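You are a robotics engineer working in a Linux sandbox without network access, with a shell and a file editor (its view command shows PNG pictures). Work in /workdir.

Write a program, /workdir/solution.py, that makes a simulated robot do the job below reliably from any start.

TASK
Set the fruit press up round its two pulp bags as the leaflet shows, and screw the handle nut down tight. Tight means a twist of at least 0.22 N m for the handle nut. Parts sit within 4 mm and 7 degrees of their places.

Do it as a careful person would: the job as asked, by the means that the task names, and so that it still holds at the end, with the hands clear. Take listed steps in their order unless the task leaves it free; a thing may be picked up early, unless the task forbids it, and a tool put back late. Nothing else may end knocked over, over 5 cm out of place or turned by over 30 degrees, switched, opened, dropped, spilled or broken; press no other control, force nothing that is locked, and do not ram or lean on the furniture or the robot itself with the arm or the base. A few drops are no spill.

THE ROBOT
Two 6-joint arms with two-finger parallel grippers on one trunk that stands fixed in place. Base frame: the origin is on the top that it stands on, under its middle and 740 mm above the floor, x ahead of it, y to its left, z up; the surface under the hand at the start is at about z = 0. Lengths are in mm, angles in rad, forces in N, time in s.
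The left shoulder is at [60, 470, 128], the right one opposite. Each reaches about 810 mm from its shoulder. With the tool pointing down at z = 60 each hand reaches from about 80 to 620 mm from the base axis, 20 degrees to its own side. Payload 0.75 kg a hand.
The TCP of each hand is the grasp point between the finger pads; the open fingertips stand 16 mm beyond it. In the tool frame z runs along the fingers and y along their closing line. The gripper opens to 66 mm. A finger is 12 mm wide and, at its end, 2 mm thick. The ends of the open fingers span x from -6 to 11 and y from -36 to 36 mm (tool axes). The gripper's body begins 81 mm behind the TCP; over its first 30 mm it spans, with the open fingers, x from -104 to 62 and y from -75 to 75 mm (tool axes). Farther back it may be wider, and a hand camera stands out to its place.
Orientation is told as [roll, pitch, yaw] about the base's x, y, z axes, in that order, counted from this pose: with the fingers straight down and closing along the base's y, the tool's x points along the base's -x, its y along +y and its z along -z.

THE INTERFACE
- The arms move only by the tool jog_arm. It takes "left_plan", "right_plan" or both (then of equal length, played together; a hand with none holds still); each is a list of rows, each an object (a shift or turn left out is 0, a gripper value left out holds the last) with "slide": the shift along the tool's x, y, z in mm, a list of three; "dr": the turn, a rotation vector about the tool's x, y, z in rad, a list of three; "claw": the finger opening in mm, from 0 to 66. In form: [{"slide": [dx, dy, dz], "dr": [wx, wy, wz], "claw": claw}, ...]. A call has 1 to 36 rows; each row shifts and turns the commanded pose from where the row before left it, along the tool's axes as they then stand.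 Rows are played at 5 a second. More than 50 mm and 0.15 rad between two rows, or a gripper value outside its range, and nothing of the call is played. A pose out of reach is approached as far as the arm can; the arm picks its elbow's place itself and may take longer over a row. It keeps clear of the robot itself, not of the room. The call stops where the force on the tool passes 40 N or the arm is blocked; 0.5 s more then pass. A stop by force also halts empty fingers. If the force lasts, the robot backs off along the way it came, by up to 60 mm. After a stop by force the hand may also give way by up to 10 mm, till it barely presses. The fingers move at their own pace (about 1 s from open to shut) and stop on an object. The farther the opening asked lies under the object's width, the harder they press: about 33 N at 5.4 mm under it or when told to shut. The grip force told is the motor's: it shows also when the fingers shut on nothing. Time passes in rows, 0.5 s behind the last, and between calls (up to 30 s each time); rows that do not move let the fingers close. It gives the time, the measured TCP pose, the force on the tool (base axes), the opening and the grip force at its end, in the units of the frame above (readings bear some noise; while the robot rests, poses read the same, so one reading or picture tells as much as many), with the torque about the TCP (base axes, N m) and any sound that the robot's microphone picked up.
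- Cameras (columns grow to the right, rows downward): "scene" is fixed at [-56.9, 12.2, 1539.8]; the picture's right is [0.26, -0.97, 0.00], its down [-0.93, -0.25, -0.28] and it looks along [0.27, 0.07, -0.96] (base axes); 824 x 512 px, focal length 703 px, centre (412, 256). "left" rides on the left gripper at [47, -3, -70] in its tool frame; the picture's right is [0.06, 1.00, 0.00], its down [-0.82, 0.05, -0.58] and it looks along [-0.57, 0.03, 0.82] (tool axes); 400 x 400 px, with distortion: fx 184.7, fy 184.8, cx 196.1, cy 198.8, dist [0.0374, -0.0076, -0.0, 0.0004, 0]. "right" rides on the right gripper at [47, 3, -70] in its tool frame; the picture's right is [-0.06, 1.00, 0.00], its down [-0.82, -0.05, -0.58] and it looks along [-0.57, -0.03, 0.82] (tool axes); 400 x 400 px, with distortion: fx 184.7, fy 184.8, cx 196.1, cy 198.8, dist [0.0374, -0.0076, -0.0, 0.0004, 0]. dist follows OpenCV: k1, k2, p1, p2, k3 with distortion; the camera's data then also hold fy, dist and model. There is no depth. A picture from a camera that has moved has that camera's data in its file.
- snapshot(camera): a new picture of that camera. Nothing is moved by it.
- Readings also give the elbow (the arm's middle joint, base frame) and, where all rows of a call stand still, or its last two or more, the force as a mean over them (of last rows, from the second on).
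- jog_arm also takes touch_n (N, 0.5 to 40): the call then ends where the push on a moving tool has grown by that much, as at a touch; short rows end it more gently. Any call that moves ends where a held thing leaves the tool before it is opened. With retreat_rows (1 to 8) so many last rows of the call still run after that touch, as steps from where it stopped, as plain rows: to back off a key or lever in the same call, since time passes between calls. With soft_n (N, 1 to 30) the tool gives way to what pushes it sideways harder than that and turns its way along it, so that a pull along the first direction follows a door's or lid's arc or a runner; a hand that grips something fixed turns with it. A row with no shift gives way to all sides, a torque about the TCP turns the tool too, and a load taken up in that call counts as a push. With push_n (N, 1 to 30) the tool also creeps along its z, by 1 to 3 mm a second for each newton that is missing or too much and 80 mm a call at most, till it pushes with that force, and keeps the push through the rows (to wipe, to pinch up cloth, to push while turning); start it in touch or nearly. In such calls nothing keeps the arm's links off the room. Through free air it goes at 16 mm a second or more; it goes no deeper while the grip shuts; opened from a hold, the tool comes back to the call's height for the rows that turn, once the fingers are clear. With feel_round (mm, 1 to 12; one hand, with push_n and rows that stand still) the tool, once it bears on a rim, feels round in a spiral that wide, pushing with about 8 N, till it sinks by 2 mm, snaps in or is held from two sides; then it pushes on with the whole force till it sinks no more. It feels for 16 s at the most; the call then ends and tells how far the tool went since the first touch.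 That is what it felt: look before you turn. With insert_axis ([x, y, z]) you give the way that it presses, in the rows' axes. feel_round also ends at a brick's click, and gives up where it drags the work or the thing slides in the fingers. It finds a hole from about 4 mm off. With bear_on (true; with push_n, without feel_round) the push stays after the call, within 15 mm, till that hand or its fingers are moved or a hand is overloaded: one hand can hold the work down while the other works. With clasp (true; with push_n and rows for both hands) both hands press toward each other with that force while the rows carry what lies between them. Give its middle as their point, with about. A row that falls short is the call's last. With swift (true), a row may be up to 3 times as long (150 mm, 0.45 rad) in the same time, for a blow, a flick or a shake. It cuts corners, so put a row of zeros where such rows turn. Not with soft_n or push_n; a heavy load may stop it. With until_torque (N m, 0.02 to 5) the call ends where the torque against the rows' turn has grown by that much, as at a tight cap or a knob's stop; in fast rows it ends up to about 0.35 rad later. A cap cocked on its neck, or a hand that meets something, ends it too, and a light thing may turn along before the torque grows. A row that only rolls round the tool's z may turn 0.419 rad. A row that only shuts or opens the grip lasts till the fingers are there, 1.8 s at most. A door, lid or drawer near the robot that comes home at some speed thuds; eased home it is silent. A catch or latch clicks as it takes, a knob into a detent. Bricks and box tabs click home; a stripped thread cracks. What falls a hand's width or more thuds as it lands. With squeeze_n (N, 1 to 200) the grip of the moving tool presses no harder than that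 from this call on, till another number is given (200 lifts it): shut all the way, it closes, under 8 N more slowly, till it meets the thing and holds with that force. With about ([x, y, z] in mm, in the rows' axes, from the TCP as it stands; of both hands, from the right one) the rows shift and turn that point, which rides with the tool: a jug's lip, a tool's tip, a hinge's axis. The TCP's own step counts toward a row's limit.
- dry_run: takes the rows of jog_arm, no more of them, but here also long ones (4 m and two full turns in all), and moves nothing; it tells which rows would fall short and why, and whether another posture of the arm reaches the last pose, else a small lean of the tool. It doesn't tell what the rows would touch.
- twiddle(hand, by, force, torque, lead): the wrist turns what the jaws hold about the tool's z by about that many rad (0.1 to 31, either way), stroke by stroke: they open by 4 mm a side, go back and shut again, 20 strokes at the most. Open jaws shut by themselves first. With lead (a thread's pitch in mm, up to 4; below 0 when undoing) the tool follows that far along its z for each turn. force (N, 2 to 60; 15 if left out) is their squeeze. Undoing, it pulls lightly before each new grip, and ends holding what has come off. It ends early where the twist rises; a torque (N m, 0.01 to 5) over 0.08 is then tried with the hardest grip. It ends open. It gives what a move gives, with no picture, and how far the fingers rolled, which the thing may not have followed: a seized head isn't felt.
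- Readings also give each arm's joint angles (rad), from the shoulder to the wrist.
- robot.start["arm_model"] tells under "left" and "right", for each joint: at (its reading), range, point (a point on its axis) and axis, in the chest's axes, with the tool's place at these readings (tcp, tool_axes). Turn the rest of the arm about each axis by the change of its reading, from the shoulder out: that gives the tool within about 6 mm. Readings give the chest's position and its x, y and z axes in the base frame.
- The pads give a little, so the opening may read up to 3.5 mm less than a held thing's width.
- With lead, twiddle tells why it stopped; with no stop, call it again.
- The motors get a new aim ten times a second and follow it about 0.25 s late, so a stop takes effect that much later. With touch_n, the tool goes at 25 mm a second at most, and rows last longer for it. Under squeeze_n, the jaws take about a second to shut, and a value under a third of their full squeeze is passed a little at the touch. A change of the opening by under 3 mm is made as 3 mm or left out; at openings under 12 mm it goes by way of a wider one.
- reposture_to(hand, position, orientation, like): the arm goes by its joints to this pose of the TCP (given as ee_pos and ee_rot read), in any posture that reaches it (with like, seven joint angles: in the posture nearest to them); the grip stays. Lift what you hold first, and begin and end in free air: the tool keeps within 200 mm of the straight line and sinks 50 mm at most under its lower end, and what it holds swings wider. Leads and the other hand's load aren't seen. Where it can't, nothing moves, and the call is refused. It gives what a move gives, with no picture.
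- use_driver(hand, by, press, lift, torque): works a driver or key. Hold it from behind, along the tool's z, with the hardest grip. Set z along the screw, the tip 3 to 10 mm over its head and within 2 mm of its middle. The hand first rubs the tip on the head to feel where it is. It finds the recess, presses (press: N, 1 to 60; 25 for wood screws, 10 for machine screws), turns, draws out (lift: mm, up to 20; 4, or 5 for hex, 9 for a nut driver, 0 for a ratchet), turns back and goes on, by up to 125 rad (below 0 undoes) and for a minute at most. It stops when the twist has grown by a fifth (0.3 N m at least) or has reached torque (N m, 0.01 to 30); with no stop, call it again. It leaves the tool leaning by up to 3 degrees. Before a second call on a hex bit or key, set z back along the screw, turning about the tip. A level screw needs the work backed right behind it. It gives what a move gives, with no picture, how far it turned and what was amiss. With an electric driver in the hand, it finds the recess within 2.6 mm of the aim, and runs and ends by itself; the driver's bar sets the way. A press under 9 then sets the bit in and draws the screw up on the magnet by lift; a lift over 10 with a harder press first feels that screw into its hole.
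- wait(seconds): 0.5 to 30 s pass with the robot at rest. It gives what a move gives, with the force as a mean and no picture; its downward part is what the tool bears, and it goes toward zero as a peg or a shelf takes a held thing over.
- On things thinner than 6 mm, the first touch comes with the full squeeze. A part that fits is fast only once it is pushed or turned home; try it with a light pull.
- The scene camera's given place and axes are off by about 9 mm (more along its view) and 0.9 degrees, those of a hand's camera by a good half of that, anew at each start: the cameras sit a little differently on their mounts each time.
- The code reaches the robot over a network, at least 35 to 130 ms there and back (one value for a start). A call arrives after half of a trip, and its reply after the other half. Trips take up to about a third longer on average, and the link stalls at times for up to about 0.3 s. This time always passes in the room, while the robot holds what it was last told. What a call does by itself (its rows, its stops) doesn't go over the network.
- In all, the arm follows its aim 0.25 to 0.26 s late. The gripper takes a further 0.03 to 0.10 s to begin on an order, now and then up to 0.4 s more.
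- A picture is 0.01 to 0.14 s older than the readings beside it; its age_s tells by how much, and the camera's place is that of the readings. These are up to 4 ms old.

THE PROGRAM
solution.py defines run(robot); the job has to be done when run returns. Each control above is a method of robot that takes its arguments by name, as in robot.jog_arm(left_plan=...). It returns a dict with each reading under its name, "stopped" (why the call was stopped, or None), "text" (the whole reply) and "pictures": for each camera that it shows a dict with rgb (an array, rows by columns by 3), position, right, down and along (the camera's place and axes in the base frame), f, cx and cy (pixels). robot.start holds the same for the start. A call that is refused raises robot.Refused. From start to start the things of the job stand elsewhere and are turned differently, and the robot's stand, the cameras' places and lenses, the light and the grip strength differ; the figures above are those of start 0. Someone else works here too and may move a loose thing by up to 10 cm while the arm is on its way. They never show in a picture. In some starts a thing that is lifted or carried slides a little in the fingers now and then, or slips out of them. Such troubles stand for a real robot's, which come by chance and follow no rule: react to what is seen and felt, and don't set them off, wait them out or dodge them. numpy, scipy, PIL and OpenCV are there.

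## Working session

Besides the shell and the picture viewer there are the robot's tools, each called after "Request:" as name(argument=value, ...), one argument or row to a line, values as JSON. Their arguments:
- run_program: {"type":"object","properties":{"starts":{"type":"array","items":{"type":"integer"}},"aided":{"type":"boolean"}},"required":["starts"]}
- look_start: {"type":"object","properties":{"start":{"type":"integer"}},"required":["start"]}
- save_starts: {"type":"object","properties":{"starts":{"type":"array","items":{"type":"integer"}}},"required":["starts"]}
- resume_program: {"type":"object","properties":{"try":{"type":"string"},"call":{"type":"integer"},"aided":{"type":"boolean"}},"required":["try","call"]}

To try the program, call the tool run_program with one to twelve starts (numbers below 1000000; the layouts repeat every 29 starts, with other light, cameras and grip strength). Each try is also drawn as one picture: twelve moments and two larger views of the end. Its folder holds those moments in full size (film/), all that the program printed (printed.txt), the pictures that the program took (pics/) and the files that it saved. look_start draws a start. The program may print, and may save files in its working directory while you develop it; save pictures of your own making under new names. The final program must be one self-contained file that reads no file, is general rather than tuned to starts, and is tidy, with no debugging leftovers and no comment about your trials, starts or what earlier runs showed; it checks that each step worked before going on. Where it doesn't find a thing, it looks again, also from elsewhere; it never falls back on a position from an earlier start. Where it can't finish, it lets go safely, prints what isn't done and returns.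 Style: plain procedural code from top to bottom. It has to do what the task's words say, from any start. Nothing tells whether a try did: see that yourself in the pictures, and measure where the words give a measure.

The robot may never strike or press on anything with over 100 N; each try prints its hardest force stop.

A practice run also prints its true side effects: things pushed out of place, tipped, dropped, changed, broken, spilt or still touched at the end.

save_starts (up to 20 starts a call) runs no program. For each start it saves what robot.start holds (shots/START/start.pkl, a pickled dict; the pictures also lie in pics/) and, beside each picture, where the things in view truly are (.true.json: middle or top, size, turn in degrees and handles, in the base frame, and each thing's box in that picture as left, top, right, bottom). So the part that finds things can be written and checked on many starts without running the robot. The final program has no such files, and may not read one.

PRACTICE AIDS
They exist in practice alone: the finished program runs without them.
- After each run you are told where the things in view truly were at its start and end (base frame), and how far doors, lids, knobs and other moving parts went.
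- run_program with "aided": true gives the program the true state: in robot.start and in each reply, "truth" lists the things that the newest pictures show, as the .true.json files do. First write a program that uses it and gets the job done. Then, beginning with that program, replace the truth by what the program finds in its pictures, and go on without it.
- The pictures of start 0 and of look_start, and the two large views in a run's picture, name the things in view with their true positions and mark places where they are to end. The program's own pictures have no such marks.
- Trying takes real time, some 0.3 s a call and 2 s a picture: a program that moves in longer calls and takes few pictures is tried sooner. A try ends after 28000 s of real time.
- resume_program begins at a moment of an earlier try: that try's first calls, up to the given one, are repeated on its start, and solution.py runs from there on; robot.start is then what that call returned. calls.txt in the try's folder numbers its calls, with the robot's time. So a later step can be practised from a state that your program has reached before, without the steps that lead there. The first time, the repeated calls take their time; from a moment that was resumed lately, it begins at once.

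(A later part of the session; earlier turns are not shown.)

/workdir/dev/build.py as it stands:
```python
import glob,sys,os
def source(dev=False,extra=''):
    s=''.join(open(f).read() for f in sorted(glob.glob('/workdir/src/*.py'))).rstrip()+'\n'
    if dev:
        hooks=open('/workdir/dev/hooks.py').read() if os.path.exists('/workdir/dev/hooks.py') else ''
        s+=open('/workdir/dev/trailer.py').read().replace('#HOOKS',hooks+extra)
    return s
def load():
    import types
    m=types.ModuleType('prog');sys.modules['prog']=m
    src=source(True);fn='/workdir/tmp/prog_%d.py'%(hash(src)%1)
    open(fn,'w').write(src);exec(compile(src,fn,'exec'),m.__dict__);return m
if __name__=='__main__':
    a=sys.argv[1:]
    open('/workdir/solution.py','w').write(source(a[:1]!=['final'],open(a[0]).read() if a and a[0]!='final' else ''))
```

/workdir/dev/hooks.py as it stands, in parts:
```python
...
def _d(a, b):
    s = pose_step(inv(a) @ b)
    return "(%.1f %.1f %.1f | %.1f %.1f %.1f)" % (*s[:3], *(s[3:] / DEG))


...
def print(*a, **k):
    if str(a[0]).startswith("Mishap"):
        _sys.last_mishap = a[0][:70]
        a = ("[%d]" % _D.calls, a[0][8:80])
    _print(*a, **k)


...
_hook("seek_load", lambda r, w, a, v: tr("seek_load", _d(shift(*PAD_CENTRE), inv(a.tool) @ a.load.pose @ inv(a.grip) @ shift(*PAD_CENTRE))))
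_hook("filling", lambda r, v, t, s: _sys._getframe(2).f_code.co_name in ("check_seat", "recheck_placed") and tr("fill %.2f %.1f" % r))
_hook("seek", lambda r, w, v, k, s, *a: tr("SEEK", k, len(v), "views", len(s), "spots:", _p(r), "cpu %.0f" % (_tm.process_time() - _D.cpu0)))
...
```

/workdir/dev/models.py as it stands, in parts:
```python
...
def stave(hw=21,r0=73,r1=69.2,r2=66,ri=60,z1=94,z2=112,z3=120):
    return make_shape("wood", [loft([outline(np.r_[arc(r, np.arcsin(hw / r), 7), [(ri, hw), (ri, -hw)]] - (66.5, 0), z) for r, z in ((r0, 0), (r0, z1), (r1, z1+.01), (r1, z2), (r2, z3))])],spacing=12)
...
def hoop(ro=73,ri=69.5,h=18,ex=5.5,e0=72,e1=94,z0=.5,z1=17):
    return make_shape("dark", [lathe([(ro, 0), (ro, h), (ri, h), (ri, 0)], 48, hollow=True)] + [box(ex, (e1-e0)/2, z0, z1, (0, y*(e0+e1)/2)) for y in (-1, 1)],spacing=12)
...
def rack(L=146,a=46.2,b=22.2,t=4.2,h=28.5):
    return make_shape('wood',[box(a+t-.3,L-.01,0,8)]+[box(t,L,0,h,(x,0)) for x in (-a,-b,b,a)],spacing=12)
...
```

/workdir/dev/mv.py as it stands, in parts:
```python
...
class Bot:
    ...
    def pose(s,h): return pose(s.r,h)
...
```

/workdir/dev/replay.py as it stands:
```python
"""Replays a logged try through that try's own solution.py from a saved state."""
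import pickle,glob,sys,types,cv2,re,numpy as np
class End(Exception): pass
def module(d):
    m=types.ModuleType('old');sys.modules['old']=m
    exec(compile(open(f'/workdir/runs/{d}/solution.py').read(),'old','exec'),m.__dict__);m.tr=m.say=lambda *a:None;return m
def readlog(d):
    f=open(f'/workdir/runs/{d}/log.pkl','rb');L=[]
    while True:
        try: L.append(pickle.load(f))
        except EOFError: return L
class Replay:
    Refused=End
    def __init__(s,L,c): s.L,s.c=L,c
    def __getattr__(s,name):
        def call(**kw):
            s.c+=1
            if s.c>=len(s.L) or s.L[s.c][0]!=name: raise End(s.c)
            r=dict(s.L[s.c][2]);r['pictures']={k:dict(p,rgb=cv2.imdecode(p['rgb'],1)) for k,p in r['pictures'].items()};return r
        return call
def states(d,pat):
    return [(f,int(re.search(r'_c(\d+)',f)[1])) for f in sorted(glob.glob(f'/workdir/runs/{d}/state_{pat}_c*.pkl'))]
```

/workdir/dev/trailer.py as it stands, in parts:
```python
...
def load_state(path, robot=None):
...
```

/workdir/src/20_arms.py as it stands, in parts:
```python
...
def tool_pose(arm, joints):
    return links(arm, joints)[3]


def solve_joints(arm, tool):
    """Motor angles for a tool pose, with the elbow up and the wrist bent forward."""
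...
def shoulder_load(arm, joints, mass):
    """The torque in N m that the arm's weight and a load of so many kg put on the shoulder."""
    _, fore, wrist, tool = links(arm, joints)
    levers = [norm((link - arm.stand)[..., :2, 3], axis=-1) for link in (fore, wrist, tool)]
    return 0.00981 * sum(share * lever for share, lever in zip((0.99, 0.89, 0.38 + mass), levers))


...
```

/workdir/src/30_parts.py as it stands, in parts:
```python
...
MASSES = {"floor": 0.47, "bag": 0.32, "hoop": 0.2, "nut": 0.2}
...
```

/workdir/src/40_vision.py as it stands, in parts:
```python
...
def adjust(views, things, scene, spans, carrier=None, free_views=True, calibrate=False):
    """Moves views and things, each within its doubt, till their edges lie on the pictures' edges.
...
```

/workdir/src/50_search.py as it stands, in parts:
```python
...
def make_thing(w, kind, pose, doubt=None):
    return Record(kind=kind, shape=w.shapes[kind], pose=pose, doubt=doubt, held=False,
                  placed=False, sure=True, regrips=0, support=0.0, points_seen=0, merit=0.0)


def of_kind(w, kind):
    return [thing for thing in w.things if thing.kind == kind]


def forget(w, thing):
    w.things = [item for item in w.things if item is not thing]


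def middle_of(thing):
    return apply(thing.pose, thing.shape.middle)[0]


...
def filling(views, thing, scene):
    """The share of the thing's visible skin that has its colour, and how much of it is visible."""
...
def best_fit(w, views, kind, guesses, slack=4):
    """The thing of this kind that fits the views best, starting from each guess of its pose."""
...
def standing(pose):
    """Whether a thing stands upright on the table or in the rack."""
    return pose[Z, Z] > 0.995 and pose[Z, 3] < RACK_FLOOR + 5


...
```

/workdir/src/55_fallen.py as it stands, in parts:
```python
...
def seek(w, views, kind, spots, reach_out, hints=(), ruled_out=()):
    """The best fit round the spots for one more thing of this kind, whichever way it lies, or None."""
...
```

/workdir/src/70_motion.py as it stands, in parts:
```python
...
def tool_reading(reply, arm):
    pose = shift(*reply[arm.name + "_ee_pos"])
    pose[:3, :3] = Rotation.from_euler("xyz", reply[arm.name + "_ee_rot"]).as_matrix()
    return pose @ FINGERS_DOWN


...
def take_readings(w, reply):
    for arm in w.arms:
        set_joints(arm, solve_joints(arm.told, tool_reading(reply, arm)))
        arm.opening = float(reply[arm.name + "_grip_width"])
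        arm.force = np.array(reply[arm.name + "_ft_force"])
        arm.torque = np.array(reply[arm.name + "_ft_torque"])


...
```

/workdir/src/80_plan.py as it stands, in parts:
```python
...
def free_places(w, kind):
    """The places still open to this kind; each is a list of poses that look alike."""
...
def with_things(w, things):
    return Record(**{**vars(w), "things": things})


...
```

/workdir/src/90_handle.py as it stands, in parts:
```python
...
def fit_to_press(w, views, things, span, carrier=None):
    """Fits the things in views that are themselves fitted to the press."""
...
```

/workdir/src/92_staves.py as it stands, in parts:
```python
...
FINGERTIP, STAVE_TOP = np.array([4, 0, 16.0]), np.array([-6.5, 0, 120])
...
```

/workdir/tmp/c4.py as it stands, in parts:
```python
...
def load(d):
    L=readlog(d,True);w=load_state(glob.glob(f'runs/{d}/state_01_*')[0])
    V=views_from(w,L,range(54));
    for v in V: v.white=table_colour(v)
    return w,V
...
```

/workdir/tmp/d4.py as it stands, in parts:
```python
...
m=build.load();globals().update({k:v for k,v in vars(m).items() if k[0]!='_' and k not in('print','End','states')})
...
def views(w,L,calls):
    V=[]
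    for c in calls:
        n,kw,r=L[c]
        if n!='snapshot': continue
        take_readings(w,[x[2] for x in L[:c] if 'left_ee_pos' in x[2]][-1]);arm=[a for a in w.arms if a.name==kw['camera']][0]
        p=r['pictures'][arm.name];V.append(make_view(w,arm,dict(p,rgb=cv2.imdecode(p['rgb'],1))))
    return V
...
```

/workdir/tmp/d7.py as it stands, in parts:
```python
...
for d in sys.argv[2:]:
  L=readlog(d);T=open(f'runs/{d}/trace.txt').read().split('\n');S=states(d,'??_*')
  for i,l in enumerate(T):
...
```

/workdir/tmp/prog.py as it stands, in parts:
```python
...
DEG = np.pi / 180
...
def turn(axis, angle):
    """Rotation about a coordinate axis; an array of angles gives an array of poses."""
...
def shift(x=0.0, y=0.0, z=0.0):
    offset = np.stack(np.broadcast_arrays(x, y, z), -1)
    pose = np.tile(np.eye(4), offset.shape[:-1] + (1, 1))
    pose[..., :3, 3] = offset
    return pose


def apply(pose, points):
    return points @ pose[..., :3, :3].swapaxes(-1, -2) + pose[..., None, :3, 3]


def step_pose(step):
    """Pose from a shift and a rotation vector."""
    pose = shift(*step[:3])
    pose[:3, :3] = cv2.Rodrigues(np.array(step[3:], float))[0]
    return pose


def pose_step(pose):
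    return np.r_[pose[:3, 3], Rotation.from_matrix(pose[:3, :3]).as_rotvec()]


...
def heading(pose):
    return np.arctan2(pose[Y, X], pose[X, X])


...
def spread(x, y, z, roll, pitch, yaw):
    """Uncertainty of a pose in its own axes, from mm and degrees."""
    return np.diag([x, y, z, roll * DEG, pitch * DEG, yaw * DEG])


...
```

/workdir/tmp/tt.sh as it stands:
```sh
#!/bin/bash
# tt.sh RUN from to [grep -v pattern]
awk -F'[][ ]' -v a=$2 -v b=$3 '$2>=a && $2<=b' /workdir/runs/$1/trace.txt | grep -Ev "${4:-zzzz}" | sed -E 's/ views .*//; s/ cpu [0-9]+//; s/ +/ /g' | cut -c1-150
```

View /workdir/tmp/a.png

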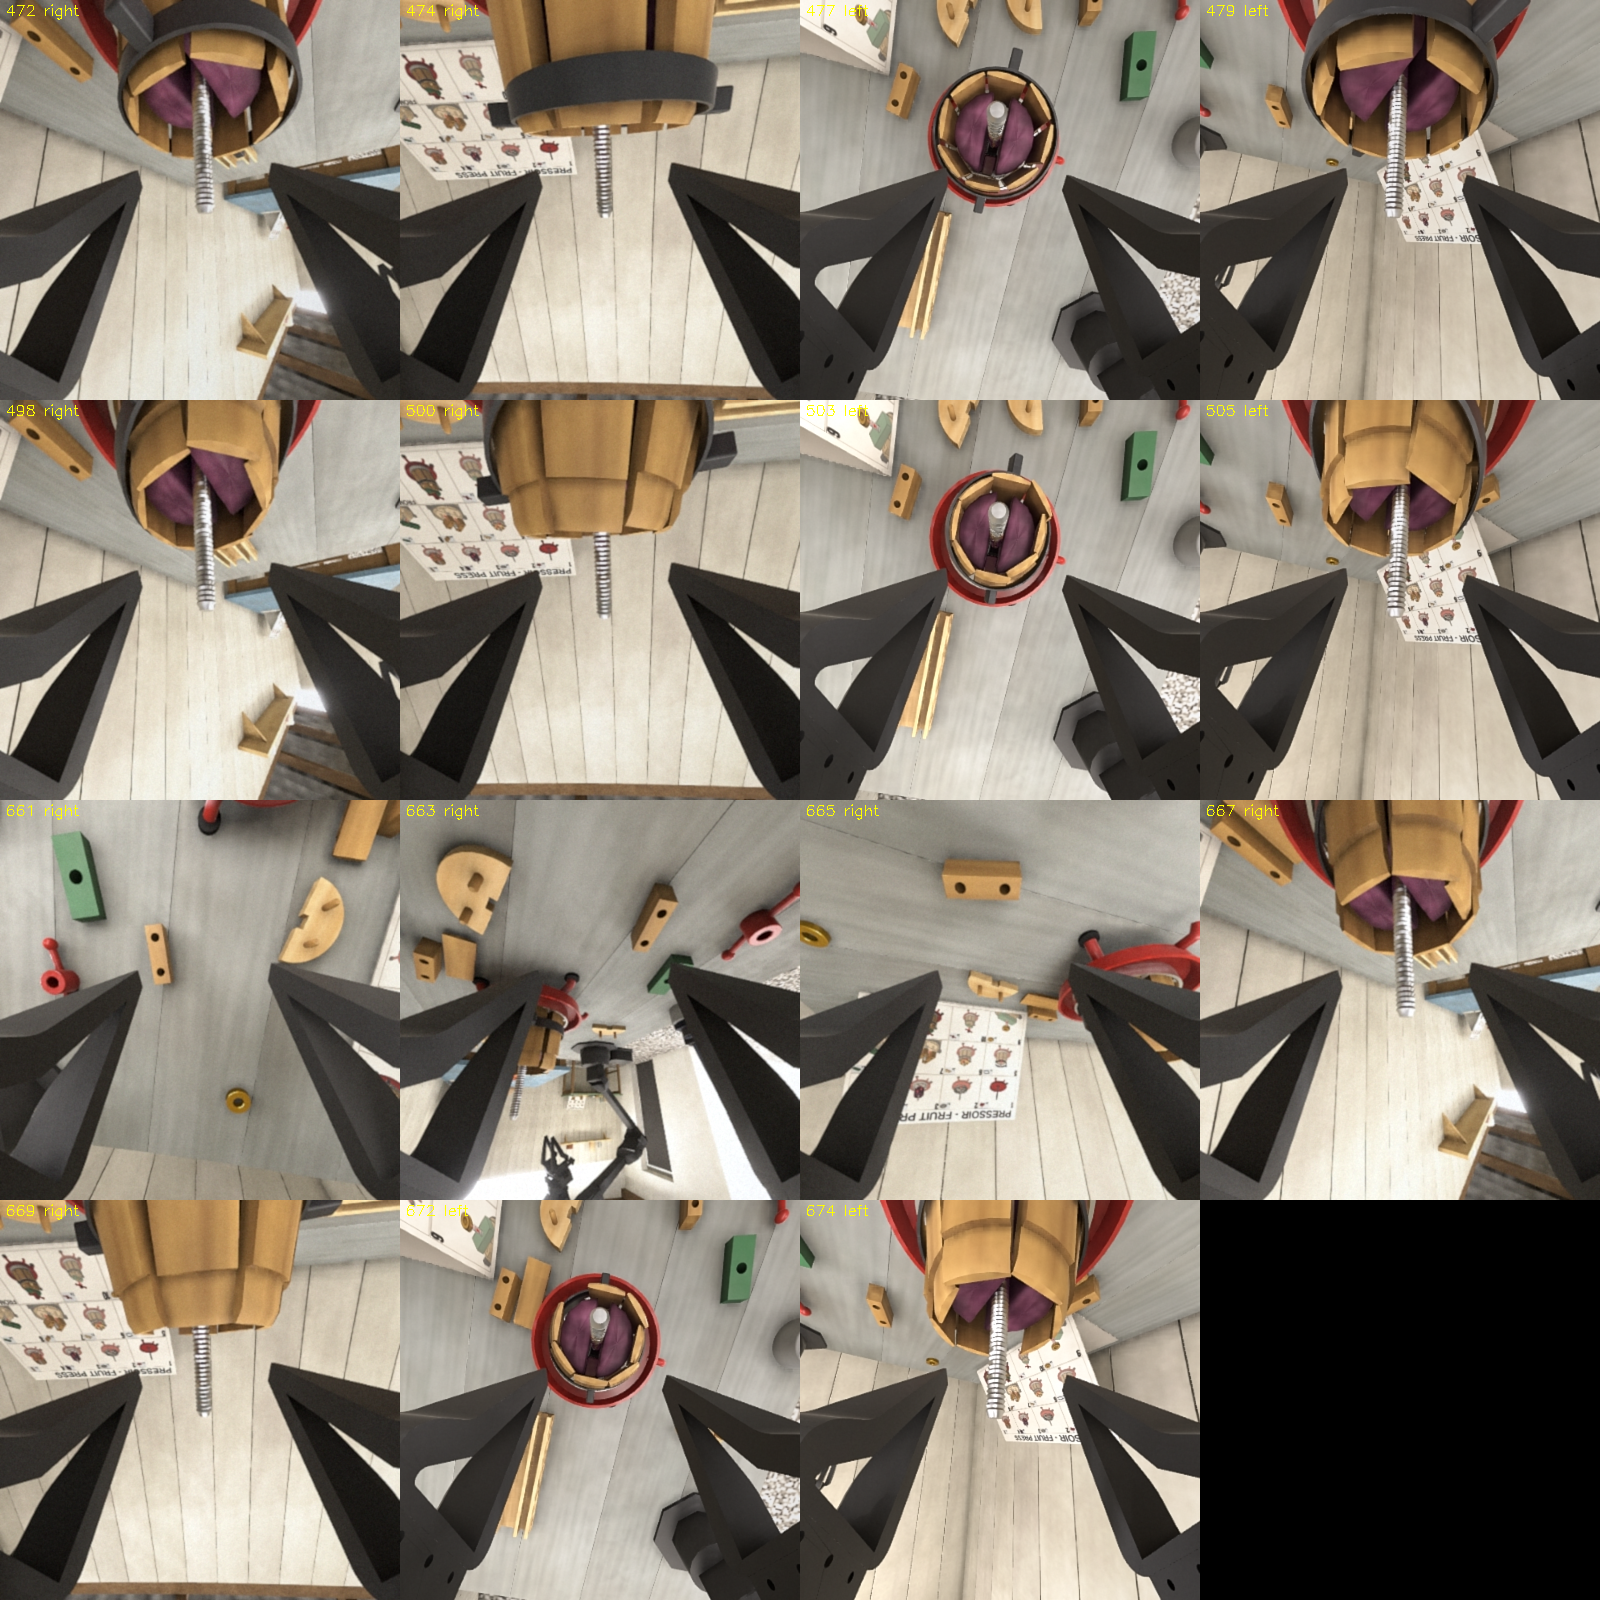

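```bash
cd /workdir
cat > tmp/e2.py <<'E'
import sys,re,glob;sys.path.insert(0,'tmp')
from d4 import *
for run in sys.argv[1:]:
  for d in sorted(glob.glob(f'runs/{run}_start*')):
    T=open(d+'/trace.txt').read()
    if 'PUSH' not in T: continue
    d=d[5:];L=readlog(d);print(d)
    leans={}
    for c,a,r in re.findall(r'\[(\d+) \d+\] LEAN (\d+) r ([\d.]+)',T): leans.setdefault(int(c),{})[int(a)]=float(r)
    f,c0=states(d,'*board')[0]
    for c in list(leans)[:3]:
        w=load_state(f);calls=[k for k in range(c-14,c+1) if L[k][0]=='snapshot'][-4:]
        V=views(w,L,calls);hoop=of_kind(w,'hoop')[0]
        best=None
        for b in of_kind(w,'board'): b.placed=False
        fit_to_press(w,V,[],6)
        tr=make_thing(w,'hoop',hoop.pose,spread(3,3,3,3,3,6))
        adjust(V,[tr],[tr if i is hoop else i for i in w.things],(7,4,2),None,False)
        seat=min(free_places(with_things(w,[]),'hoop')[0],key=lambda s:norm(s-hoop.pose))
        print('  ',c,[leans[c][a] for a in sorted(leans[c])],m._d(seat,tr.pose),'%.2f'%tr.support,'fill %.2f'%filling(V,hoop,w.things)[0])
    w=load_state(f)
    print('   placed tops',sorted((round(heading(inv(w.tray)@t.pose)/DEG/45)*45%360,round(norm(apply(inv(w.tray)@t.pose,STAVE_TOP)[0,:2]),1)) for t in of_kind(w,'stave')).__repr__().replace('np.float64',''))
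E
timeout 500 python tmp/e2.py 025 026; sed -n '/^def stave_shape/,/^$/p;/^def hoop_shape/,/^$/p' src/30_parts.py
```

```text
def stave_shape():
    return make_shape("wood", [loft([
        outline(np.r_[arc(radius, np.arcsin(21 / radius), 7), [(60, 21), (60, -21)]] - (66.5, 0), z)
        for radius, z in ((73, 0), (73, 94), (69.2, 94.01), (69.2, 112), (66, 120))])])

def hoop_shape():
    ring = lathe([(72.8, 0), (72.8, 17.6), (70.8, 17.6), (70.8, 0)], 48, hollow=True)
    return make_shape("dark", [ring] + [box(5.5, 11, 0.8, 17.2, (0, y)) for y in (-82.5, 82.5)])
```

```bash
cd /workdir && sed -i "s/if 'PUSH' not in T: continue/if 'PUSH' not in open(d+'\/printed.txt').read(): continue/" tmp/e2.py && timeout 500 python tmp/e2.py 025 026
```

```text
025_start103
   517 [59.4, 58.9, 59.5, 59.6, 59.9, 51.1, 59.0, 59.1] (0.2 -0.7 0.1 | 0.1 0.0 0.1) 0.60 fill 0.91
   535 [59.6, 57.0, 59.3, 59.9, 60.8, 58.2, 60.9, 59.9] (1.6 0.6 -0.1 | -0.1 -0.1 0.3) 0.55 fill 0.84
   600 [59.2, 55.9, 59.4, 59.9, 61.6, 59.8, 61.8, 60.2] (2.4 1.4 0.5 | -0.3 0.4 0.1) 0.50 fill 0.78
   placed tops [(0, (59.1)), (45, (59.5)), (90, (58.8)), (135, (59.9)), (180, (60.3)), (225, (61.7)), (270, (58.7)), (315, (60.3))]
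025_start91
   421 [59.7, 59.8, 57.7, 46.2, 55.5, 60.0, 61.1, 61.7] (-0.8 0.8 0.3 | -0.1 -0.2 -0.6) 0.58 fill 0.81
   439 [57.8, 59.0, 61.0, 60.2, 60.0, 60.7, 58.7, 57.8] (2.6 -1.2 0.5 | -0.2 0.5 -0.5) 0.52 fill 0.73
   481 [57.7, 59.0, 60.6, 60.0, 60.0, 60.9, 59.5, 57.8] (2.6 -1.3 -0.0 | 0.0 -0.3 -0.8) 0.48 fill 0.72
   placed tops [(0, (60.0)), (45, (58.8)), (90, (58.9)), (135, (60.2)), (180, (58.9)), (225, (60.6)), (270, (60.6)), (315, (59.9))]
026_start109
   468 [59.8, 59.7, 56.5, 60.4, 56.4, 59.9, 47.3, 60.0] (0.1 -0.1 0.3 | 0.2 -0.0 -0.3) 0.51 fill 0.88
   486 [59.3, 57.6, 54.6, 59.4, 60.1, 62.4, 58.9, 59.9] (-1.1 -1.5 0.5 | 0.0 -0.2 0.2) 0.55 fill 0.80
   528 [59.8, 59.7, 59.5, 60.3, 60.1, 59.8, 59.1, 59.8] (-1.1 -0.3 0.1 | 0.0 0.2 0.8) 0.55 fill 0.86
   placed tops [(0, (57.3)), (45, (60.3)), (90, (60.4)), (135, (58.6)), (180, (59.9)), (225, (59.9)), (270, (60.5)), (315, (60.1))]
026_start114
   461 [60.8, 60.9, 47.1, 56.0, 59.0, 59.9, 60.1, 59.9] (0.3 -0.2 0.3 | 0.3 -0.1 -0.3) 0.63 fill 0.93
   479 [56.2, 60.9, 60.9, 60.0, 59.2, 57.0, 53.4, 54.0] (-3.0 5.0 0.4 | -0.2 -0.5 -1.5) 0.52 fill 0.60
   505 [45.1, 45.0, 48.0, 45.1, 46.3, 58.7, 53.7, 47.2] (0.5 -0.5 -2.0 | 0.8 0.2 0.3) 0.03 fill 0.16
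   placed tops [(0, (60.8)), (45, (60.6)), (90, (60.6)), (135, (59.3)), (180, (59.3)), (225, (60.0)), (270, (60.0)), (315, (60.9))]
026_start115
   811 [57.2, 49.5, 50.6, 58.4, 59.5, 57.4, 60.2, 59.8] (-0.1 0.1 0.5 | -0.2 0.0 -0.3) 0.58 fill 0.89
   840 [57.6, 59.0, 59.0, 60.1, 59.6, 58.9, 59.1, 59.1] (-0.2 -1.4 0.5 | 0.1 0.4 -0.9) 0.55 fill 0.88
   884 [56.9, 57.3, 57.3, 59.9, 59.6, 60.0, 60.2, 59.8] (0.2 -0.5 0.4 | -0.0 0.1 -1.3) 0.57 fill 0.87
   placed tops [(0, (60.5)), (45, (60.4)), (90, (60.9)), (135, (61.0)), (180, (60.3)), (225, (60.6)), (270, (60.0)), (315, (60.4))]
```

```bash
cd /workdir && cat > tmp/e3.py <<'E'
import sys;sys.path.insert(0,'tmp')
from d4 import *
L=readlog('026_start96');f=[f for f,c in states('026_start96','*bag') if c==144][0];w=load_state(f)
take_readings(w,L[145][2]);arm=w.arms[0];T=tool_reading(L[145][2],arm)
for k,r in enumerate(L[146][1]['left_plan'][:12]):
    T=T@step_pose(np.r_[r['slide'],r['dr']]);J=solve_joints(arm.told,T)
    P=tool_pose(arm,J)@arm.grip
    print(k+1,T[:3,3].round(),J.round(2),'load low %.0f'%apply(P,arm.load.shape.skin)[:,Z].min())
print(solve_joints(arm.told,tool_reading(L[146][2],arm)).round(2))
E
timeout 200 python tmp/e3.py; sed -n '/^def make_room/,$p' src/60_room.py
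```

```text
1 [608.  99. 129.] [ 0.69  0.89  0.59 -0.35  1.19 -1.62] load low 30
2 [597. 100. 145.] [ 0.7   0.84  0.64 -0.36  1.2  -1.61] load low 47
3 [595. 112. 155.] [ 0.71  0.8   0.7  -0.42  1.21 -1.6 ] load low 58
4 [606. 136. 156.] [ 0.69  0.78  0.74 -0.52  1.2  -1.59] load low 64
5 [615. 157. 159.] [ 0.68  0.77  0.78 -0.62  1.2  -1.59] load low 73
6 [622. 178. 163.] [ 0.68  0.76  0.82 -0.73  1.2  -1.58] load low 85
7 [629. 199. 170.] [ 0.67  0.75  0.87 -0.84  1.2  -1.58] load low 99
8 [623. 211. 185.] [ 0.67  0.69  0.94 -0.92  1.19 -1.57] load low 119
9 [596. 215. 209.] [ 0.69  0.56  1.08 -0.92  1.19 -1.56] load low 144
10 [572. 223. 228.] [ 0.71  0.46  1.2  -0.92  1.19 -1.55] load low 163
11 [553. 228. 231.] [ 0.73  0.38  1.3  -0.93  1.18 -1.52] load low 167
12 [535. 232. 231.] [ 0.75  0.32  1.4  -0.94  1.16 -1.49] load low 166
[ 0.7   0.89  0.79 -0.6   1.18 -1.59]
def make_room(w, without=(), extra=()):
    """All that stands on the table, but for some things, and with some more points."""
    points = [apply(thing.pose, thing.shape.skin) for thing in w.things
              if not thing.held and not any(thing is item for item in without)]
    return cKDTree(np.vstack([w.fixtures, *points, *extra]), 32, False, balanced_tree=False)


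def room_round(w, arm):
    """The room as this arm finds it, with the other arm in it."""
    other = other_arm(w, arm)
    extra = [arm_skin(other, other.joints, other.opening)]
    if other.load:
        extra.append(apply(other.load.pose, other.load.shape.skin))
    return make_room(w, extra=extra)


def ball_gaps(room, centres, radii, far):
    """How far each ball is from the room, the table and the walls, up to far."""
    gaps = np.empty(centres.shape[:-1])
    for group in (radii < 13, (radii >= 13) & (radii < 35), radii >= 35):
        if group.any():
            gaps[..., group] = room.query(centres[..., group, :], eps=0.03,
                                          distance_upper_bound=far + radii[group].max())[0]
    planes = np.minimum(BACK_WALL - centres[..., X], SIDE_WALLS - abs(centres[..., Y]))
    return np.minimum(np.minimum(gaps, np.minimum(planes, centres[..., Z] + 2.5)) - radii, far)


def clearance(room, arm, joints, opening, load=None, far=FAR):
    """The least gap between the arm, with a load given by points in its tool's frame, and all else."""
    centres = ball_centres(arm, joints, opening)
    gaps = ball_gaps(room, centres, RADII, far).min(-1)
    bulky = np.flatnonzero((HAND[:, 3] > 10) & (HAND[:, Z] > -130))[::2]
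    points, radii = centres[..., bulky, :], RADII[bulky]
    if load is not None:
        carried, size = apply(tool_pose(arm, joints), load), np.full(len(load), 3.0)
        gaps = np.minimum(gaps, ball_gaps(room, carried, size, far).min(-1))
        points, radii = np.concatenate([points, carried[..., ::4, :]], -2), np.r_[radii, size[::4]]
    limbs = np.r_[len(HAND):len(HAND) + 9:2, len(RADII) - len(UPPER_BALLS):len(RADII)]
    own = norm(points[..., None, :] - centres[..., None, limbs, :], axis=-1)
    return np.minimum(gaps, 2 * (own - radii[:, None] - RADII[limbs] + 8).min((-1, -2)))


def finger_gap(w, arm):
    count = 2 * len(FINGER)
    centres = apply(arm.tool, hand_centres(arm.opening)[:count])
    return ball_gaps(room_round(w, arm), centres, RADII[:count], FAR).min()


def load_points(arm):
    if not arm.load:
        return None
    skin = arm.load.shape.skin
    cells = np.round(skin / 13).astype(int) @ [1 << 24, 1 << 12, 1]
    return apply(arm.grip, skin[np.unique(cells, return_index=True)[1]])


def burden(arm, joints, kind):
    """A price for carrying such a thing far from the shoulder; infinite where that would stall."""
    torque = shoulder_load(arm, joints, MASSES.get(kind, 0))
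    return np.where(torque < 12.4, 4 * np.clip(torque - 11.2, 0, None) ** 2, np.inf)


def low_postures(arm, goal):
    """Postures that hold the load upright and low, on the way to the goal and to either side of it."""
    loads = tool_pose(arm, np.linspace(arm.joints, goal, 8)) @ arm.grip
    places = np.linspace(loads[0, :2, 3], loads[-1, :2, 3], len(loads))
    aside = unit(places[-1] - places[0])[::-1] * (-1, 1)
    turns = turn(Z, np.array([heading(load) for load in loads])) @ inv(arm.grip)
    return [reach(arm, shift(*(places + off * aside).T, height) @ turns)
            for off in (0, -70, 70, -150, 150) for height in (CARRY, 100, 160, loads[-1, Z, 3])]


def way_points(arm, goal, low, extra):
    """Postures round the straight way to the goal; extra ones are scattered at random."""
    direct = np.linspace(arm.joints, goal, 5)
    tools = tool_pose(arm, direct)
    inward = unit((arm.stand - tools)[:, :2, 3]).T
    lifted = [reach(arm, shift(*(back * inward), up) @ tools)
              for up in (60, 130, 210) for back in (0, 90, 190)]
    drawn = [reach(arm, tools[[0, -1]] @ shift(z=-back)) for back in (40, 100)]
    folded = [direct + share * (PARKED - direct) * (0, 1, 1, 0, 0.5, 0) for share in (0.2, 0.5, 1)]
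    nodes = np.vstack(lifted + drawn + folded + (low_postures(arm, goal) if low else []))
    nodes = nodes[~np.isnan(nodes[:, 0])]
    random = np.random.default_rng(extra)
    scattered = random.choice(np.vstack([nodes, direct, direct]), extra) + random.normal(
        size=(extra, 6)) * random.uniform(10, 70, (extra, 1)) / JOINT_LEVERS
    return np.vstack([nodes, np.clip(scattered, JOINT_LOW, JOINT_HIGH)])


def cheapest_route(nodes, toll, caution):
    """The cheapest way from the first node to the second, as joint angles and gaps, or None.

    Legs are examined only once they look best; caution makes long unexamined legs look worse.
    """
    tolls, lengths = toll(nodes)[0], norm((nodes[:, None] - nodes) * JOINT_LEVERS, axis=-1) + 1e-3
    costs = lengths * (tolls[:, None] + tolls) / 2 * (1 + caution * lengths) + 40
    best, route, legs = np.inf, None, {}
    while len(legs) < (150 if route is None else 30):
        total, previous = dijkstra(costs, indices=1, return_predecessors=True)
        if best <= 1.1 * total[0]:
            break
        stops = [0]
        while stops[-1] != 1:
            stops.append(previous[stops[-1]])
        chain = list(zip(stops, stops[1:]))
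        for a, b in set(chain) - set(legs):
            joints = np.linspace(nodes[a], nodes[b], int(lengths[a, b] / 18) + 2)[1:]
            cost, gaps = toll(joints)
            legs[a, b] = np.c_[joints, gaps]
            costs[a, b] = costs[b, a] = lengths[a, b] * cost.mean() + 40
        if sum(costs[leg] for leg in chain) < best:
            best, route = sum(costs[leg] for leg in chain), np.vstack([legs[leg] for leg in chain])
    return None if route is None else (route[:, :6], route[:, 6])


def find_route(w, arm, goal):
    """A way to the goal that keeps wide of all things, or None.

    An empty hand goes high. A load goes low and upright where it can, in case it falls.
    """
    room, load = room_round(w, arm), load_points(arm)
    ends = np.array([arm.joints, goal])
    end_gaps = clearance(room, arm, ends, arm.opening, load)
    if end_gaps[1] < -6:
        return None

    def toll(joints):
        gaps, tools = clearance(room, arm, joints, arm.opening, load), tool_pose(arm, joints)
        away = norm((joints[:, None] - ends) * JOINT_LEVERS, axis=-1)
        needed = np.minimum((end_gaps - 2 + 0.12 * away).min(1), 14)
        height = apply(tools, HAND[:1, :3] if load is None else load)[..., Z].min(-1)
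        cost = 1 + 8 * (1 - gaps / FAR) ** 3
        if low:
            cost += np.clip(height - CARRY, 0, None) / 40
        else:
            cost += np.clip(170 - height, 0, None) / 25
        if arm.load:
            cost += (5 * np.sqrt(np.clip(1 - (tools @ arm.grip)[:, Z, Z], 0, 0.2))
                     + np.minimum(burden(arm, joints, arm.load.kind), 20))
        return np.where(gaps > needed, cost, np.inf), gaps

    for low, extra in [(True, 0)] * bool(arm.load) + [(False, 0), (False, 60), (False, 200)]:
        route = cheapest_route(np.vstack([ends, way_points(arm, goal, low, extra)]), toll, low / 500)
        if route:
            return route
    return None
```

```bash
cd /workdir
sed -n '/^def shoulder_load/,/^$/p' src/20_arms.py; cat > tmp/e4.py <<'E'
import sys,re,glob;sys.path.insert(0,'tmp')
from d4 import *
R=[]
for d in sorted(glob.glob('runs/02[56]_start*')):
    d=d[5:];L=readlog(d);T=open(f'runs/{d}/trace.txt').read()
    w=load_state(states(d,'01_floor')[0][0])
    moves=[(int(c),k,a) for c,k,a in re.findall(r'\[(\d+) \d+\] ==== MOVE \d+ (\w+) (\w+)',T)]
    for c,(n,kw,r) in enumerate(L):
        if n!='jog_arm' or c<55: continue
        arm=w.arms[0] if 'left_plan' in kw else w.arms[1]
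        mv=[x for x in moves if x[0]<c][-1]
        p=[x[2] for x in L[max(0,c-6):c] if 'left_ee_pos' in x[2]][-1]
        if r[arm.name+'_gripper_force']<5 or p[arm.name+'_gripper_force']<5 or mv[1] not in MASSES: continue
        J0=solve_joints(arm.told,tool_reading(p,arm));J1=solve_joints(arm.told,tool_reading(r,arm))
        t=shoulder_load(arm,J0,MASSES[mv[1]])
        if t>10.6 and J0[1]-J1[1]>0.03: R.append((round(float(t),2),d[4:],c,mv[1],len(kw[arm.name+'_plan']),round(J0[1]-J1[1],2),round(r['time']-p['time'],1),str(r['stopped'])[:20]))
for x in sorted(R)[::-1][:22]: print(*x)
E
timeout 500 python tmp/e4.py
```

```text
def shoulder_load(arm, joints, mass):
    """The torque in N m that the arm's weight and a load of so many kg put on the shoulder."""
    _, fore, wrist, tool = links(arm, joints)
    levers = [norm((link - arm.stand)[..., :2, 3], axis=-1) for link in (fore, wrist, tool)]
    return 0.00981 * sum(share * lever for share, lever in zip((0.99, 0.89, 0.38 + mass), levers))
Traceback (most recent call last):
  File "/workdir/tmp/e4.py", line 12, in <module>
    p=[x[2] for x in L[max(0,c-6):c] if 'left_ee_pos' in x[2]][-1]
      ~~~~~~~~~~~~~~~~~~~~~~~~~~~~~~~~~~~~~~~~~~~~~~~~~~~~~~~~^^^^
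IndexError: list index out of range
```

```bash
cd /workdir && sed -i 's/L\[max(0,c-6):c\]/L[max(0,c-16):c]/' tmp/e4.py && timeout 550 python tmp/e4.py
```

```text
12.31 start96 146 bag 28 0.05 2.3 stopped in row 7 (le
12.19 start113 122 bag 24 1.05 5.9 None
11.98 start113 93 bag 10 0.07 2.8 None
11.95 start96 151 bag 27 0.62 6.2 None
11.95 start103 121 bag 9 0.09 2.6 None
11.91 start105 110 bag 6 0.04 1.8 None
11.84 start105 112 bag 12 0.09 3.1 None
11.77 start105 117 bag 8 0.08 2.4 None
11.76 start101 124 bag 9 0.07 2.4 None
11.74 start97 121 bag 8 0.06 2.1 None
11.74 start87 114 bag 20 0.33 4.8 None
11.69 start106 114 bag 18 0.18 4.5 None
11.67 start93 62 floor 6 0.04 1.8 None
11.58 start93 64 floor 28 0.23 6.7 None
11.5 start90 156 bag 8 0.07 2.3 None
11.41 start115 127 bag 10 0.11 2.6 None
11.39 start96 88 bag 20 0.21 5.1 None
11.25 start102 127 bag 11 0.11 2.8 None
11.24 start94 165 bag 36 0.57 7.8 None
11.1 start88 758 nut 6 0.04 1.8 None
11.09 start111 781 nut 6 0.04 1.8 None
11.02 start88 760 nut 36 0.24 8.0 None
```

```bash
cd /workdir && cat > tmp/e5.py <<'E'
import sys;sys.path.insert(0,'tmp')
from d4 import *
L=readlog('026_start99')
def snaps(c,n=7): return [k for k in range(max(0,c-22),c+1) if L[k][0]=='snapshot'][-n:]
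for f,c,spot,reach_out in (('rec_c61',78,(358,215,317),220),('close_c88',106,(501,343,32),115),('close_c183',200,(500,374,25),115),('close_c250',264,(506,411,40),115),('close_c320',336,(501,411,41),115)):
  for refit in (0,1):
    w=load_state(f'runs/026_start99/state_{f}.pkl')
    for t in of_kind(w,'stave'):
        if (not standing(t.pose) and middle_of(t)[0]>440) or norm(t.pose[:2,3]-(395,368))<10: forget(w,t)
    for t in of_kind(w,'floor'):
        if c<110: forget(w,t)
    V=views(w,L,snaps(c));rack=of_kind(w,'rack')[0]
    if refit:
        g=best_fit(with_things(w,[t for t in w.things if t is not rack]),V,'rack',[rack.pose],6);rack.pose=g.pose;print('   rack',g.pose[:2,3].round(1),'%.2f'%g.merit)
    s=seek(w,V,'stave',[np.array(spot,float)],reach_out)
    print(f,refit,s and (round(s.merit,2),middle_of(s).round()))
E
timeout 550 python tmp/e5.py
```

```text
rec_c61 0 (np.float64(0.43), array([501., 351.,  33.]))
   rack [511.2 407. ] 0.47
rec_c61 1 (np.float64(0.32), array([512., 354.,  29.]))
close_c88 0 (np.float64(0.42), array([495., 386.,  36.]))
   rack [511.2 406.8] 0.50
close_c88 1 (np.float64(0.33), array([509., 372.,  27.]))
close_c183 0 (np.float64(0.36), array([500., 414.,  32.]))
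   rack [511.8 406.9] 0.58
close_c183 1 (np.float64(0.37), array([506., 421.,  22.]))
close_c250 0 (np.float64(0.4), array([492., 452.,  27.]))
   rack [511.1 406.9] 0.46
close_c250 1 (np.float64(0.29), array([502., 431.,  33.]))
close_c320 0 (np.float64(0.42), array([500., 393.,  26.]))
   rack [511.3 407.4] 0.67
close_c320 1 (np.float64(0.31), array([495., 374.,  23.]))
```

```bash
cd /workdir && grep -E "RECHECK|SEEK|MOVE|RECOVER|CHECK|lower|fill" runs/026_start115/trace.txt | awk -F'[][ ]' '($2>=275 && $2<=375)||($2>=545 && $2<=740)' | sed 's/ views .*//' | cut -c1-150 | head -60; echo; tmp/tt.sh 026_start89 136 150 "zzz" | cut -c1-150
```

```text
[299 563] lower True (-0.5 1.8 0.7 | 0.8 0.2 -0.1)
[303 567] CHECK (3.2 -2.8 0.1 | -0.3 -2.2 -4.4) sup 0.63 n 272
[303 567] fill 0.93 1.4
[303 567] RECOVER [335.12  24.51 213.97] Mishap: a stave does not sit right.
[319 614] RECHECK stave 0.75 at [348.   1. 116.] up [ 0.04 -0.    1.  ] doubted
[335 656] SEEK stave 7
[335 656] fill 0.90 2.7
[335 656] fill 0.96 3.0
[335 656] fill 0.93 5.2
[335 656] fill 0.96 5.8
[335 656] ==== MOVE 9 stave right press AWKWARD slant 0 tilt 31/30 w 9 from [348.   4. 116.] to [350.  -1.  56.] lift [ -0. -24.  29.] cpu 66
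[343 675] ==== MOVE 10 stave right table held tilt 32/27 w 10 from [348. -24. 146.] to [ 130. -275.    0.] lift [ 0.  0. 38.] cpu 67
[358 697] lower True (-2.7 -0.6 1.6 | 0.1 0.7 -0.4)
[361 700] ==== MOVE 11 stave left press usual tilt 30/30 w 9 from [168. 203.  60.] to [445.  93.  56.] lift [ 0.  0. 38.] cpu 68
[546 1039] lower True (-1.1 1.2 1.4 | 0.2 0.8 -0.6)
[549 1042] ==== MOVE 18 stave left press usual tilt 30/30 w 9 from [206. 248.  61.] to [350.  -1.  56.] lift [ 0.  0. 38.] cpu 87
[575 1086] lower True (0.0 1.6 0.6 | 0.7 0.2 0.2)
[579 1089] CHECK (3.6 -3.0 0.1 | -0.3 -1.6 -4.0) sup 0.59 n 279
[579 1089] fill 0.94 1.5
[579 1089] RECOVER [333.51  23.7  213.76] Mishap: a stave does not sit right.
[595 1137] RECHECK stave 0.84 at [347.   0. 116.] up [ 0.03 -0.    1.  ] doubted
[611 1186] SEEK stave 7
[611 1186] fill 0.89 1.8
[611 1186] fill 0.86 0.6
[611 1186] fill 0.92 3.5
[611 1186] fill 0.94 4.8
[611 1186] fill 0.96 6.2
[611 1186] fill 0.85 0.4
[611 1186] fill 0.93 1.9
[611 1186] ==== MOVE 19 stave right press AWKWARD slant 0 tilt 30/30 w 9 from [349.   3. 116.] to [350.  -1.  56.] lift [-17. -17.  29.] cpu 99
[619 1208] ==== MOVE 20 stave right table held tilt 30/28 w 10 from [332. -16. 146.] to [155. 150.   0.] lift [ 0.  0. 38.] cpu 100
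[633 1226] lower True (0.2 -1.0 -0.6 | -0.1 -0.0 -0.3)
[636 1229] ==== MOVE 21 stave right press usual tilt 30/30 w 9 from [156. 148.  60.] to [350.  -1.  56.] lift [ 0.  0. 38.] cpu 101
[662 1274] lower False (-1.8 -2.0 15.8 | -0.7 0.6 -0.5)
[676 1299] lower False (1.9 -4.9 14.6 | -0.6 0.7 0.3)
[694 1327] lower False (1.5 -6.3 14.0 | -0.6 -0.1 0.0)
[713 1355] lower False (1.6 -4.9 14.4 | -0.3 0.5 0.4)
[713 1355] RECOVER [348.73  -1.26 182.42] Mishap: a stave does not go down into its place.
[716 1359] ==== MOVE 21 stave right table held tilt 38/43 w 10 from [344. -30. 149.] to [230. 200.   0.] lift [ 0.  0. 38.] cpu 105
[729 1382] lower True (-2.7 -1.4 -0.4 | -0.3 0.2 -0.5)

[136 307] travel True left err 5.7
[136 307] route 44 pts mingap 44
[137 312] travel True right err 1.6
[138 312] locate (-1.5 0.8 0.4 | 0.1 -0.2 -0.2) merit 0.89
[139 314] glide 43 err [-0.3 -0.5 -1.4] F [ 0.5 -0.5 1. ] Tz -0.05
[140 315] glide 31 err [-1.1 0.9 0.4] F [0. 0. 1.3] Tz -0.07
[141 316] glide 1 err [-0.3 -0. -1.7] F [-1. 2.2 0.4] Tz -0.07
[141 316] settle 1 calls 0.9
[142 317] fingers left 0 -> 39.9
[143 319] glide 38 err [ 0.6 2.2 -5.4] F [ 0.3 -1.2 -5.2] Tz 0.05
[143 319] settle 0 calls 2.9
[143 319] route None
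[143 319] travel False left err 285.0
[143 319] route 44 pts mingap 42
[144 327] travel True right err 3.0
[144 327] route None
[144 327] travel False left err 284.0
[144 327] RECOVER [ 248. -449.9 342.82] Mishap: the left arm finds no clear way.
[145 327] seek_load (0.0 1.0 -2.4 | -0.3 -0.1 0.3)
[145 327] fit (-0.1 -0.1 -0.1 | -0.3 0.1 0.0) sup 0.92 n 140
[145 327] ==== MOVE 4 bag left table held tilt 30/30 w 42 from [160. 0. 84.] to [230. 275. 0.] lift [ 0. 0. 38.]
[145 327] route 36 pts mingap 23
[146 334] travel True left err 2.3
[147 334] fit (-1.6 1.5 -1.8 | 0.6 -0.0 -0.1) sup 0.95 n 143
[147 334] settle 0 calls 5.8
[148 336] glide 16 err [1.4 0.3 1. ] F [ 0.3 -0.7 -2.6] Tz -0.04
[149 336] glide 1 err [ 0.4 0.2 -0.9] F [-0.6 -1. -1.8] Tz 0.04
[149 336] settle 1 calls 0.9
[150 336] fit (-0.2 0.0 0.1 | -0.2 0.0 0.0) sup 0.96 n 142
```

```bash
cd /workdir
cat > tmp/e6.py <<'E'
import sys,re,glob;sys.path.insert(0,'tmp')
from d4 import *
truth={87:0,88:0,90:-2,91:0,94:0,98:-1,101:0,102:-1,103:-1,105:-1,106:0,107:0,111:-1,112:0,113:0,114:1,115:-2,97:0,93:1,89:1,109:-1,104:0}
for d in sorted(glob.glob('runs/02[56]_start*')):
    d=d[5:];s=int(d.split('start')[1])
    if s not in truth: continue
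    w=load_state(states(d,'*hoop')[0][0]);fl=of_kind(w,'floor')[0];rel=inv(w.tray)@fl.pose
    yaw=(heading(rel)/DEG+90)%180-90
    E=[];F=[]
    for t in of_kind(w,'stave'):
        a=round(heading(inv(w.tray)@t.pose)/DEG/45)*45
        mid=shift(*t.shape.middle)
        E.append(pose_step(inv(w.tray@turn(Z,a*DEG)@shift(66.5,0,7.2)@mid)@t.pose@mid))
        F.append(pose_step(inv(w.tray@shift(*rel[:2,3])@turn(Z,(a+yaw)*DEG)@shift(66.5,0,7.2)@mid)@t.pose@mid))
    E,F=np.array(E),np.array(F)
    print(s,'true',truth[s],'floor',rel[:2,3].round(1),round(yaw,1),'staves yaw %.1f'%(E[:,1].mean()/66.5/DEG),'rms tray %.1f floor %.1f'%(np.sqrt((E[:,:2]**2).sum(1).mean()),np.sqrt((F[:,:2]**2).sum(1).mean())),'max %.1f %.1f'%(norm(E[:,:3],axis=1).max(),norm(F[:,:3],axis=1).max()))
E
timeout 500 python tmp/e6.py; sed -n '/^def floor_shape/,/^$/p' src/30_parts.py
```

```text
101 true 0 floor [0.  0.9] -0.4 staves yaw -0.0 rms tray 1.1 floor 1.2 max 2.5 2.5
102 true -1 floor [0.3 0.2] -0.5 staves yaw -0.3 rms tray 0.9 floor 0.7 max 1.9 1.2
103 true -1 floor [-0.9 -1.1] -0.1 staves yaw -0.5 rms tray 1.2 floor 0.9 max 1.9 1.4
105 true -1 floor [-0.1  0.3] -0.9 staves yaw -0.4 rms tray 0.8 floor 0.8 max 1.3 1.2
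106 true 0 floor [-0.8  0.4] -0.1 staves yaw -0.0 rms tray 1.1 floor 1.1 max 2.0 2.1
107 true 0 floor [-0.4  1. ] 0.0 staves yaw -0.1 rms tray 0.8 floor 1.0 max 1.8 1.7
87 true 0 floor [-1.  -0.9] 0.1 staves yaw 0.2 rms tray 1.1 floor 1.0 max 1.5 1.7
88 true 0 floor [ 0.3 -0.3] -0.3 staves yaw -0.0 rms tray 1.1 floor 1.0 max 1.8 1.9
90 true -2 floor [ 0.4 -0.6] -0.4 staves yaw -0.3 rms tray 1.1 floor 1.0 max 1.9 1.9
91 true 0 floor [-0.3  0.4] -0.2 staves yaw -0.3 rms tray 0.7 floor 1.0 max 1.9 2.1
94 true 0 floor [-0.2  0.9] 0.7 staves yaw 0.2 rms tray 0.9 floor 1.2 max 1.4 1.7
98 true -1 floor [0. 0.] -1.1 staves yaw -0.6 rms tray 1.1 floor 0.9 max 1.4 1.5
104 true 0 floor [-0.3  1. ] -0.6 staves yaw 0.0 rms tray 1.2 floor 2.0 max 1.8 2.6
109 true -1 floor [ 0.1 -0.6] 0.5 staves yaw -0.1 rms tray 1.2 floor 1.3 max 1.6 1.8
111 true -1 floor [0.6 0.3] -0.4 staves yaw -0.1 rms tray 0.8 floor 0.8 max 1.5 1.5
112 true 0 floor [0.4 0.4] -0.0 staves yaw -0.0 rms tray 1.3 floor 0.9 max 1.9 1.5
113 true 0 floor [0.  0.4] 0.5 staves yaw 0.1 rms tray 1.2 floor 1.3 max 2.1 2.7
114 true 1 floor [0.2 1.1] -0.2 staves yaw -0.2 rms tray 1.1 floor 1.4 max 2.1 2.8
115 true -2 floor [-0.2  0.3] -0.7 staves yaw -1.2 rms tray 1.9 floor 1.3 max 2.9 1.9
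89 true 1 floor [ 0.1 -0.1] 0.0 staves yaw 0.2 rms tray 1.2 floor 1.1 max 1.9 2.0
93 true 1 floor [-0.8  0.5] 0.9 staves yaw 0.4 rms tray 0.9 floor 1.0 max 1.4 2.2
97 true 0 floor [0.4 0.9] -0.2 staves yaw -0.2 rms tray 0.9 floor 0.7 max 1.3 1.2
def floor_shape():
    octagon = [(apothem / np.cos(np.pi / 8), z)
               for apothem, z in ((59.5, 6), (58, 21.8), (55.35, 21.8), (55.35, 6))]
    wedge = loft([outline([(63.7, -tip), (74.4, -heel), (74.4, heel), (63.7, tip)], z)
                  for tip, heel, z in ((3.07, 7.35, 6), (1.44, 5.83, 21.75))])
    solids = [lathe([(80, 0), (80, 24), (76, 24), (73.55, 6)], 48),
              lathe(octagon, 8, hollow=True, start=np.pi / 8)]
    solids += [moved(turn(Z, (k + 0.5) * np.pi / 4), wedge) for k in range(8)]
    solids += [box(8.6, 15.2, 6, 16.5, (0, y)) for y in (-38.7, 38.7)]
    return make_shape("grey", solids, [oblong(10.4, 20.6, 6.02)])
```

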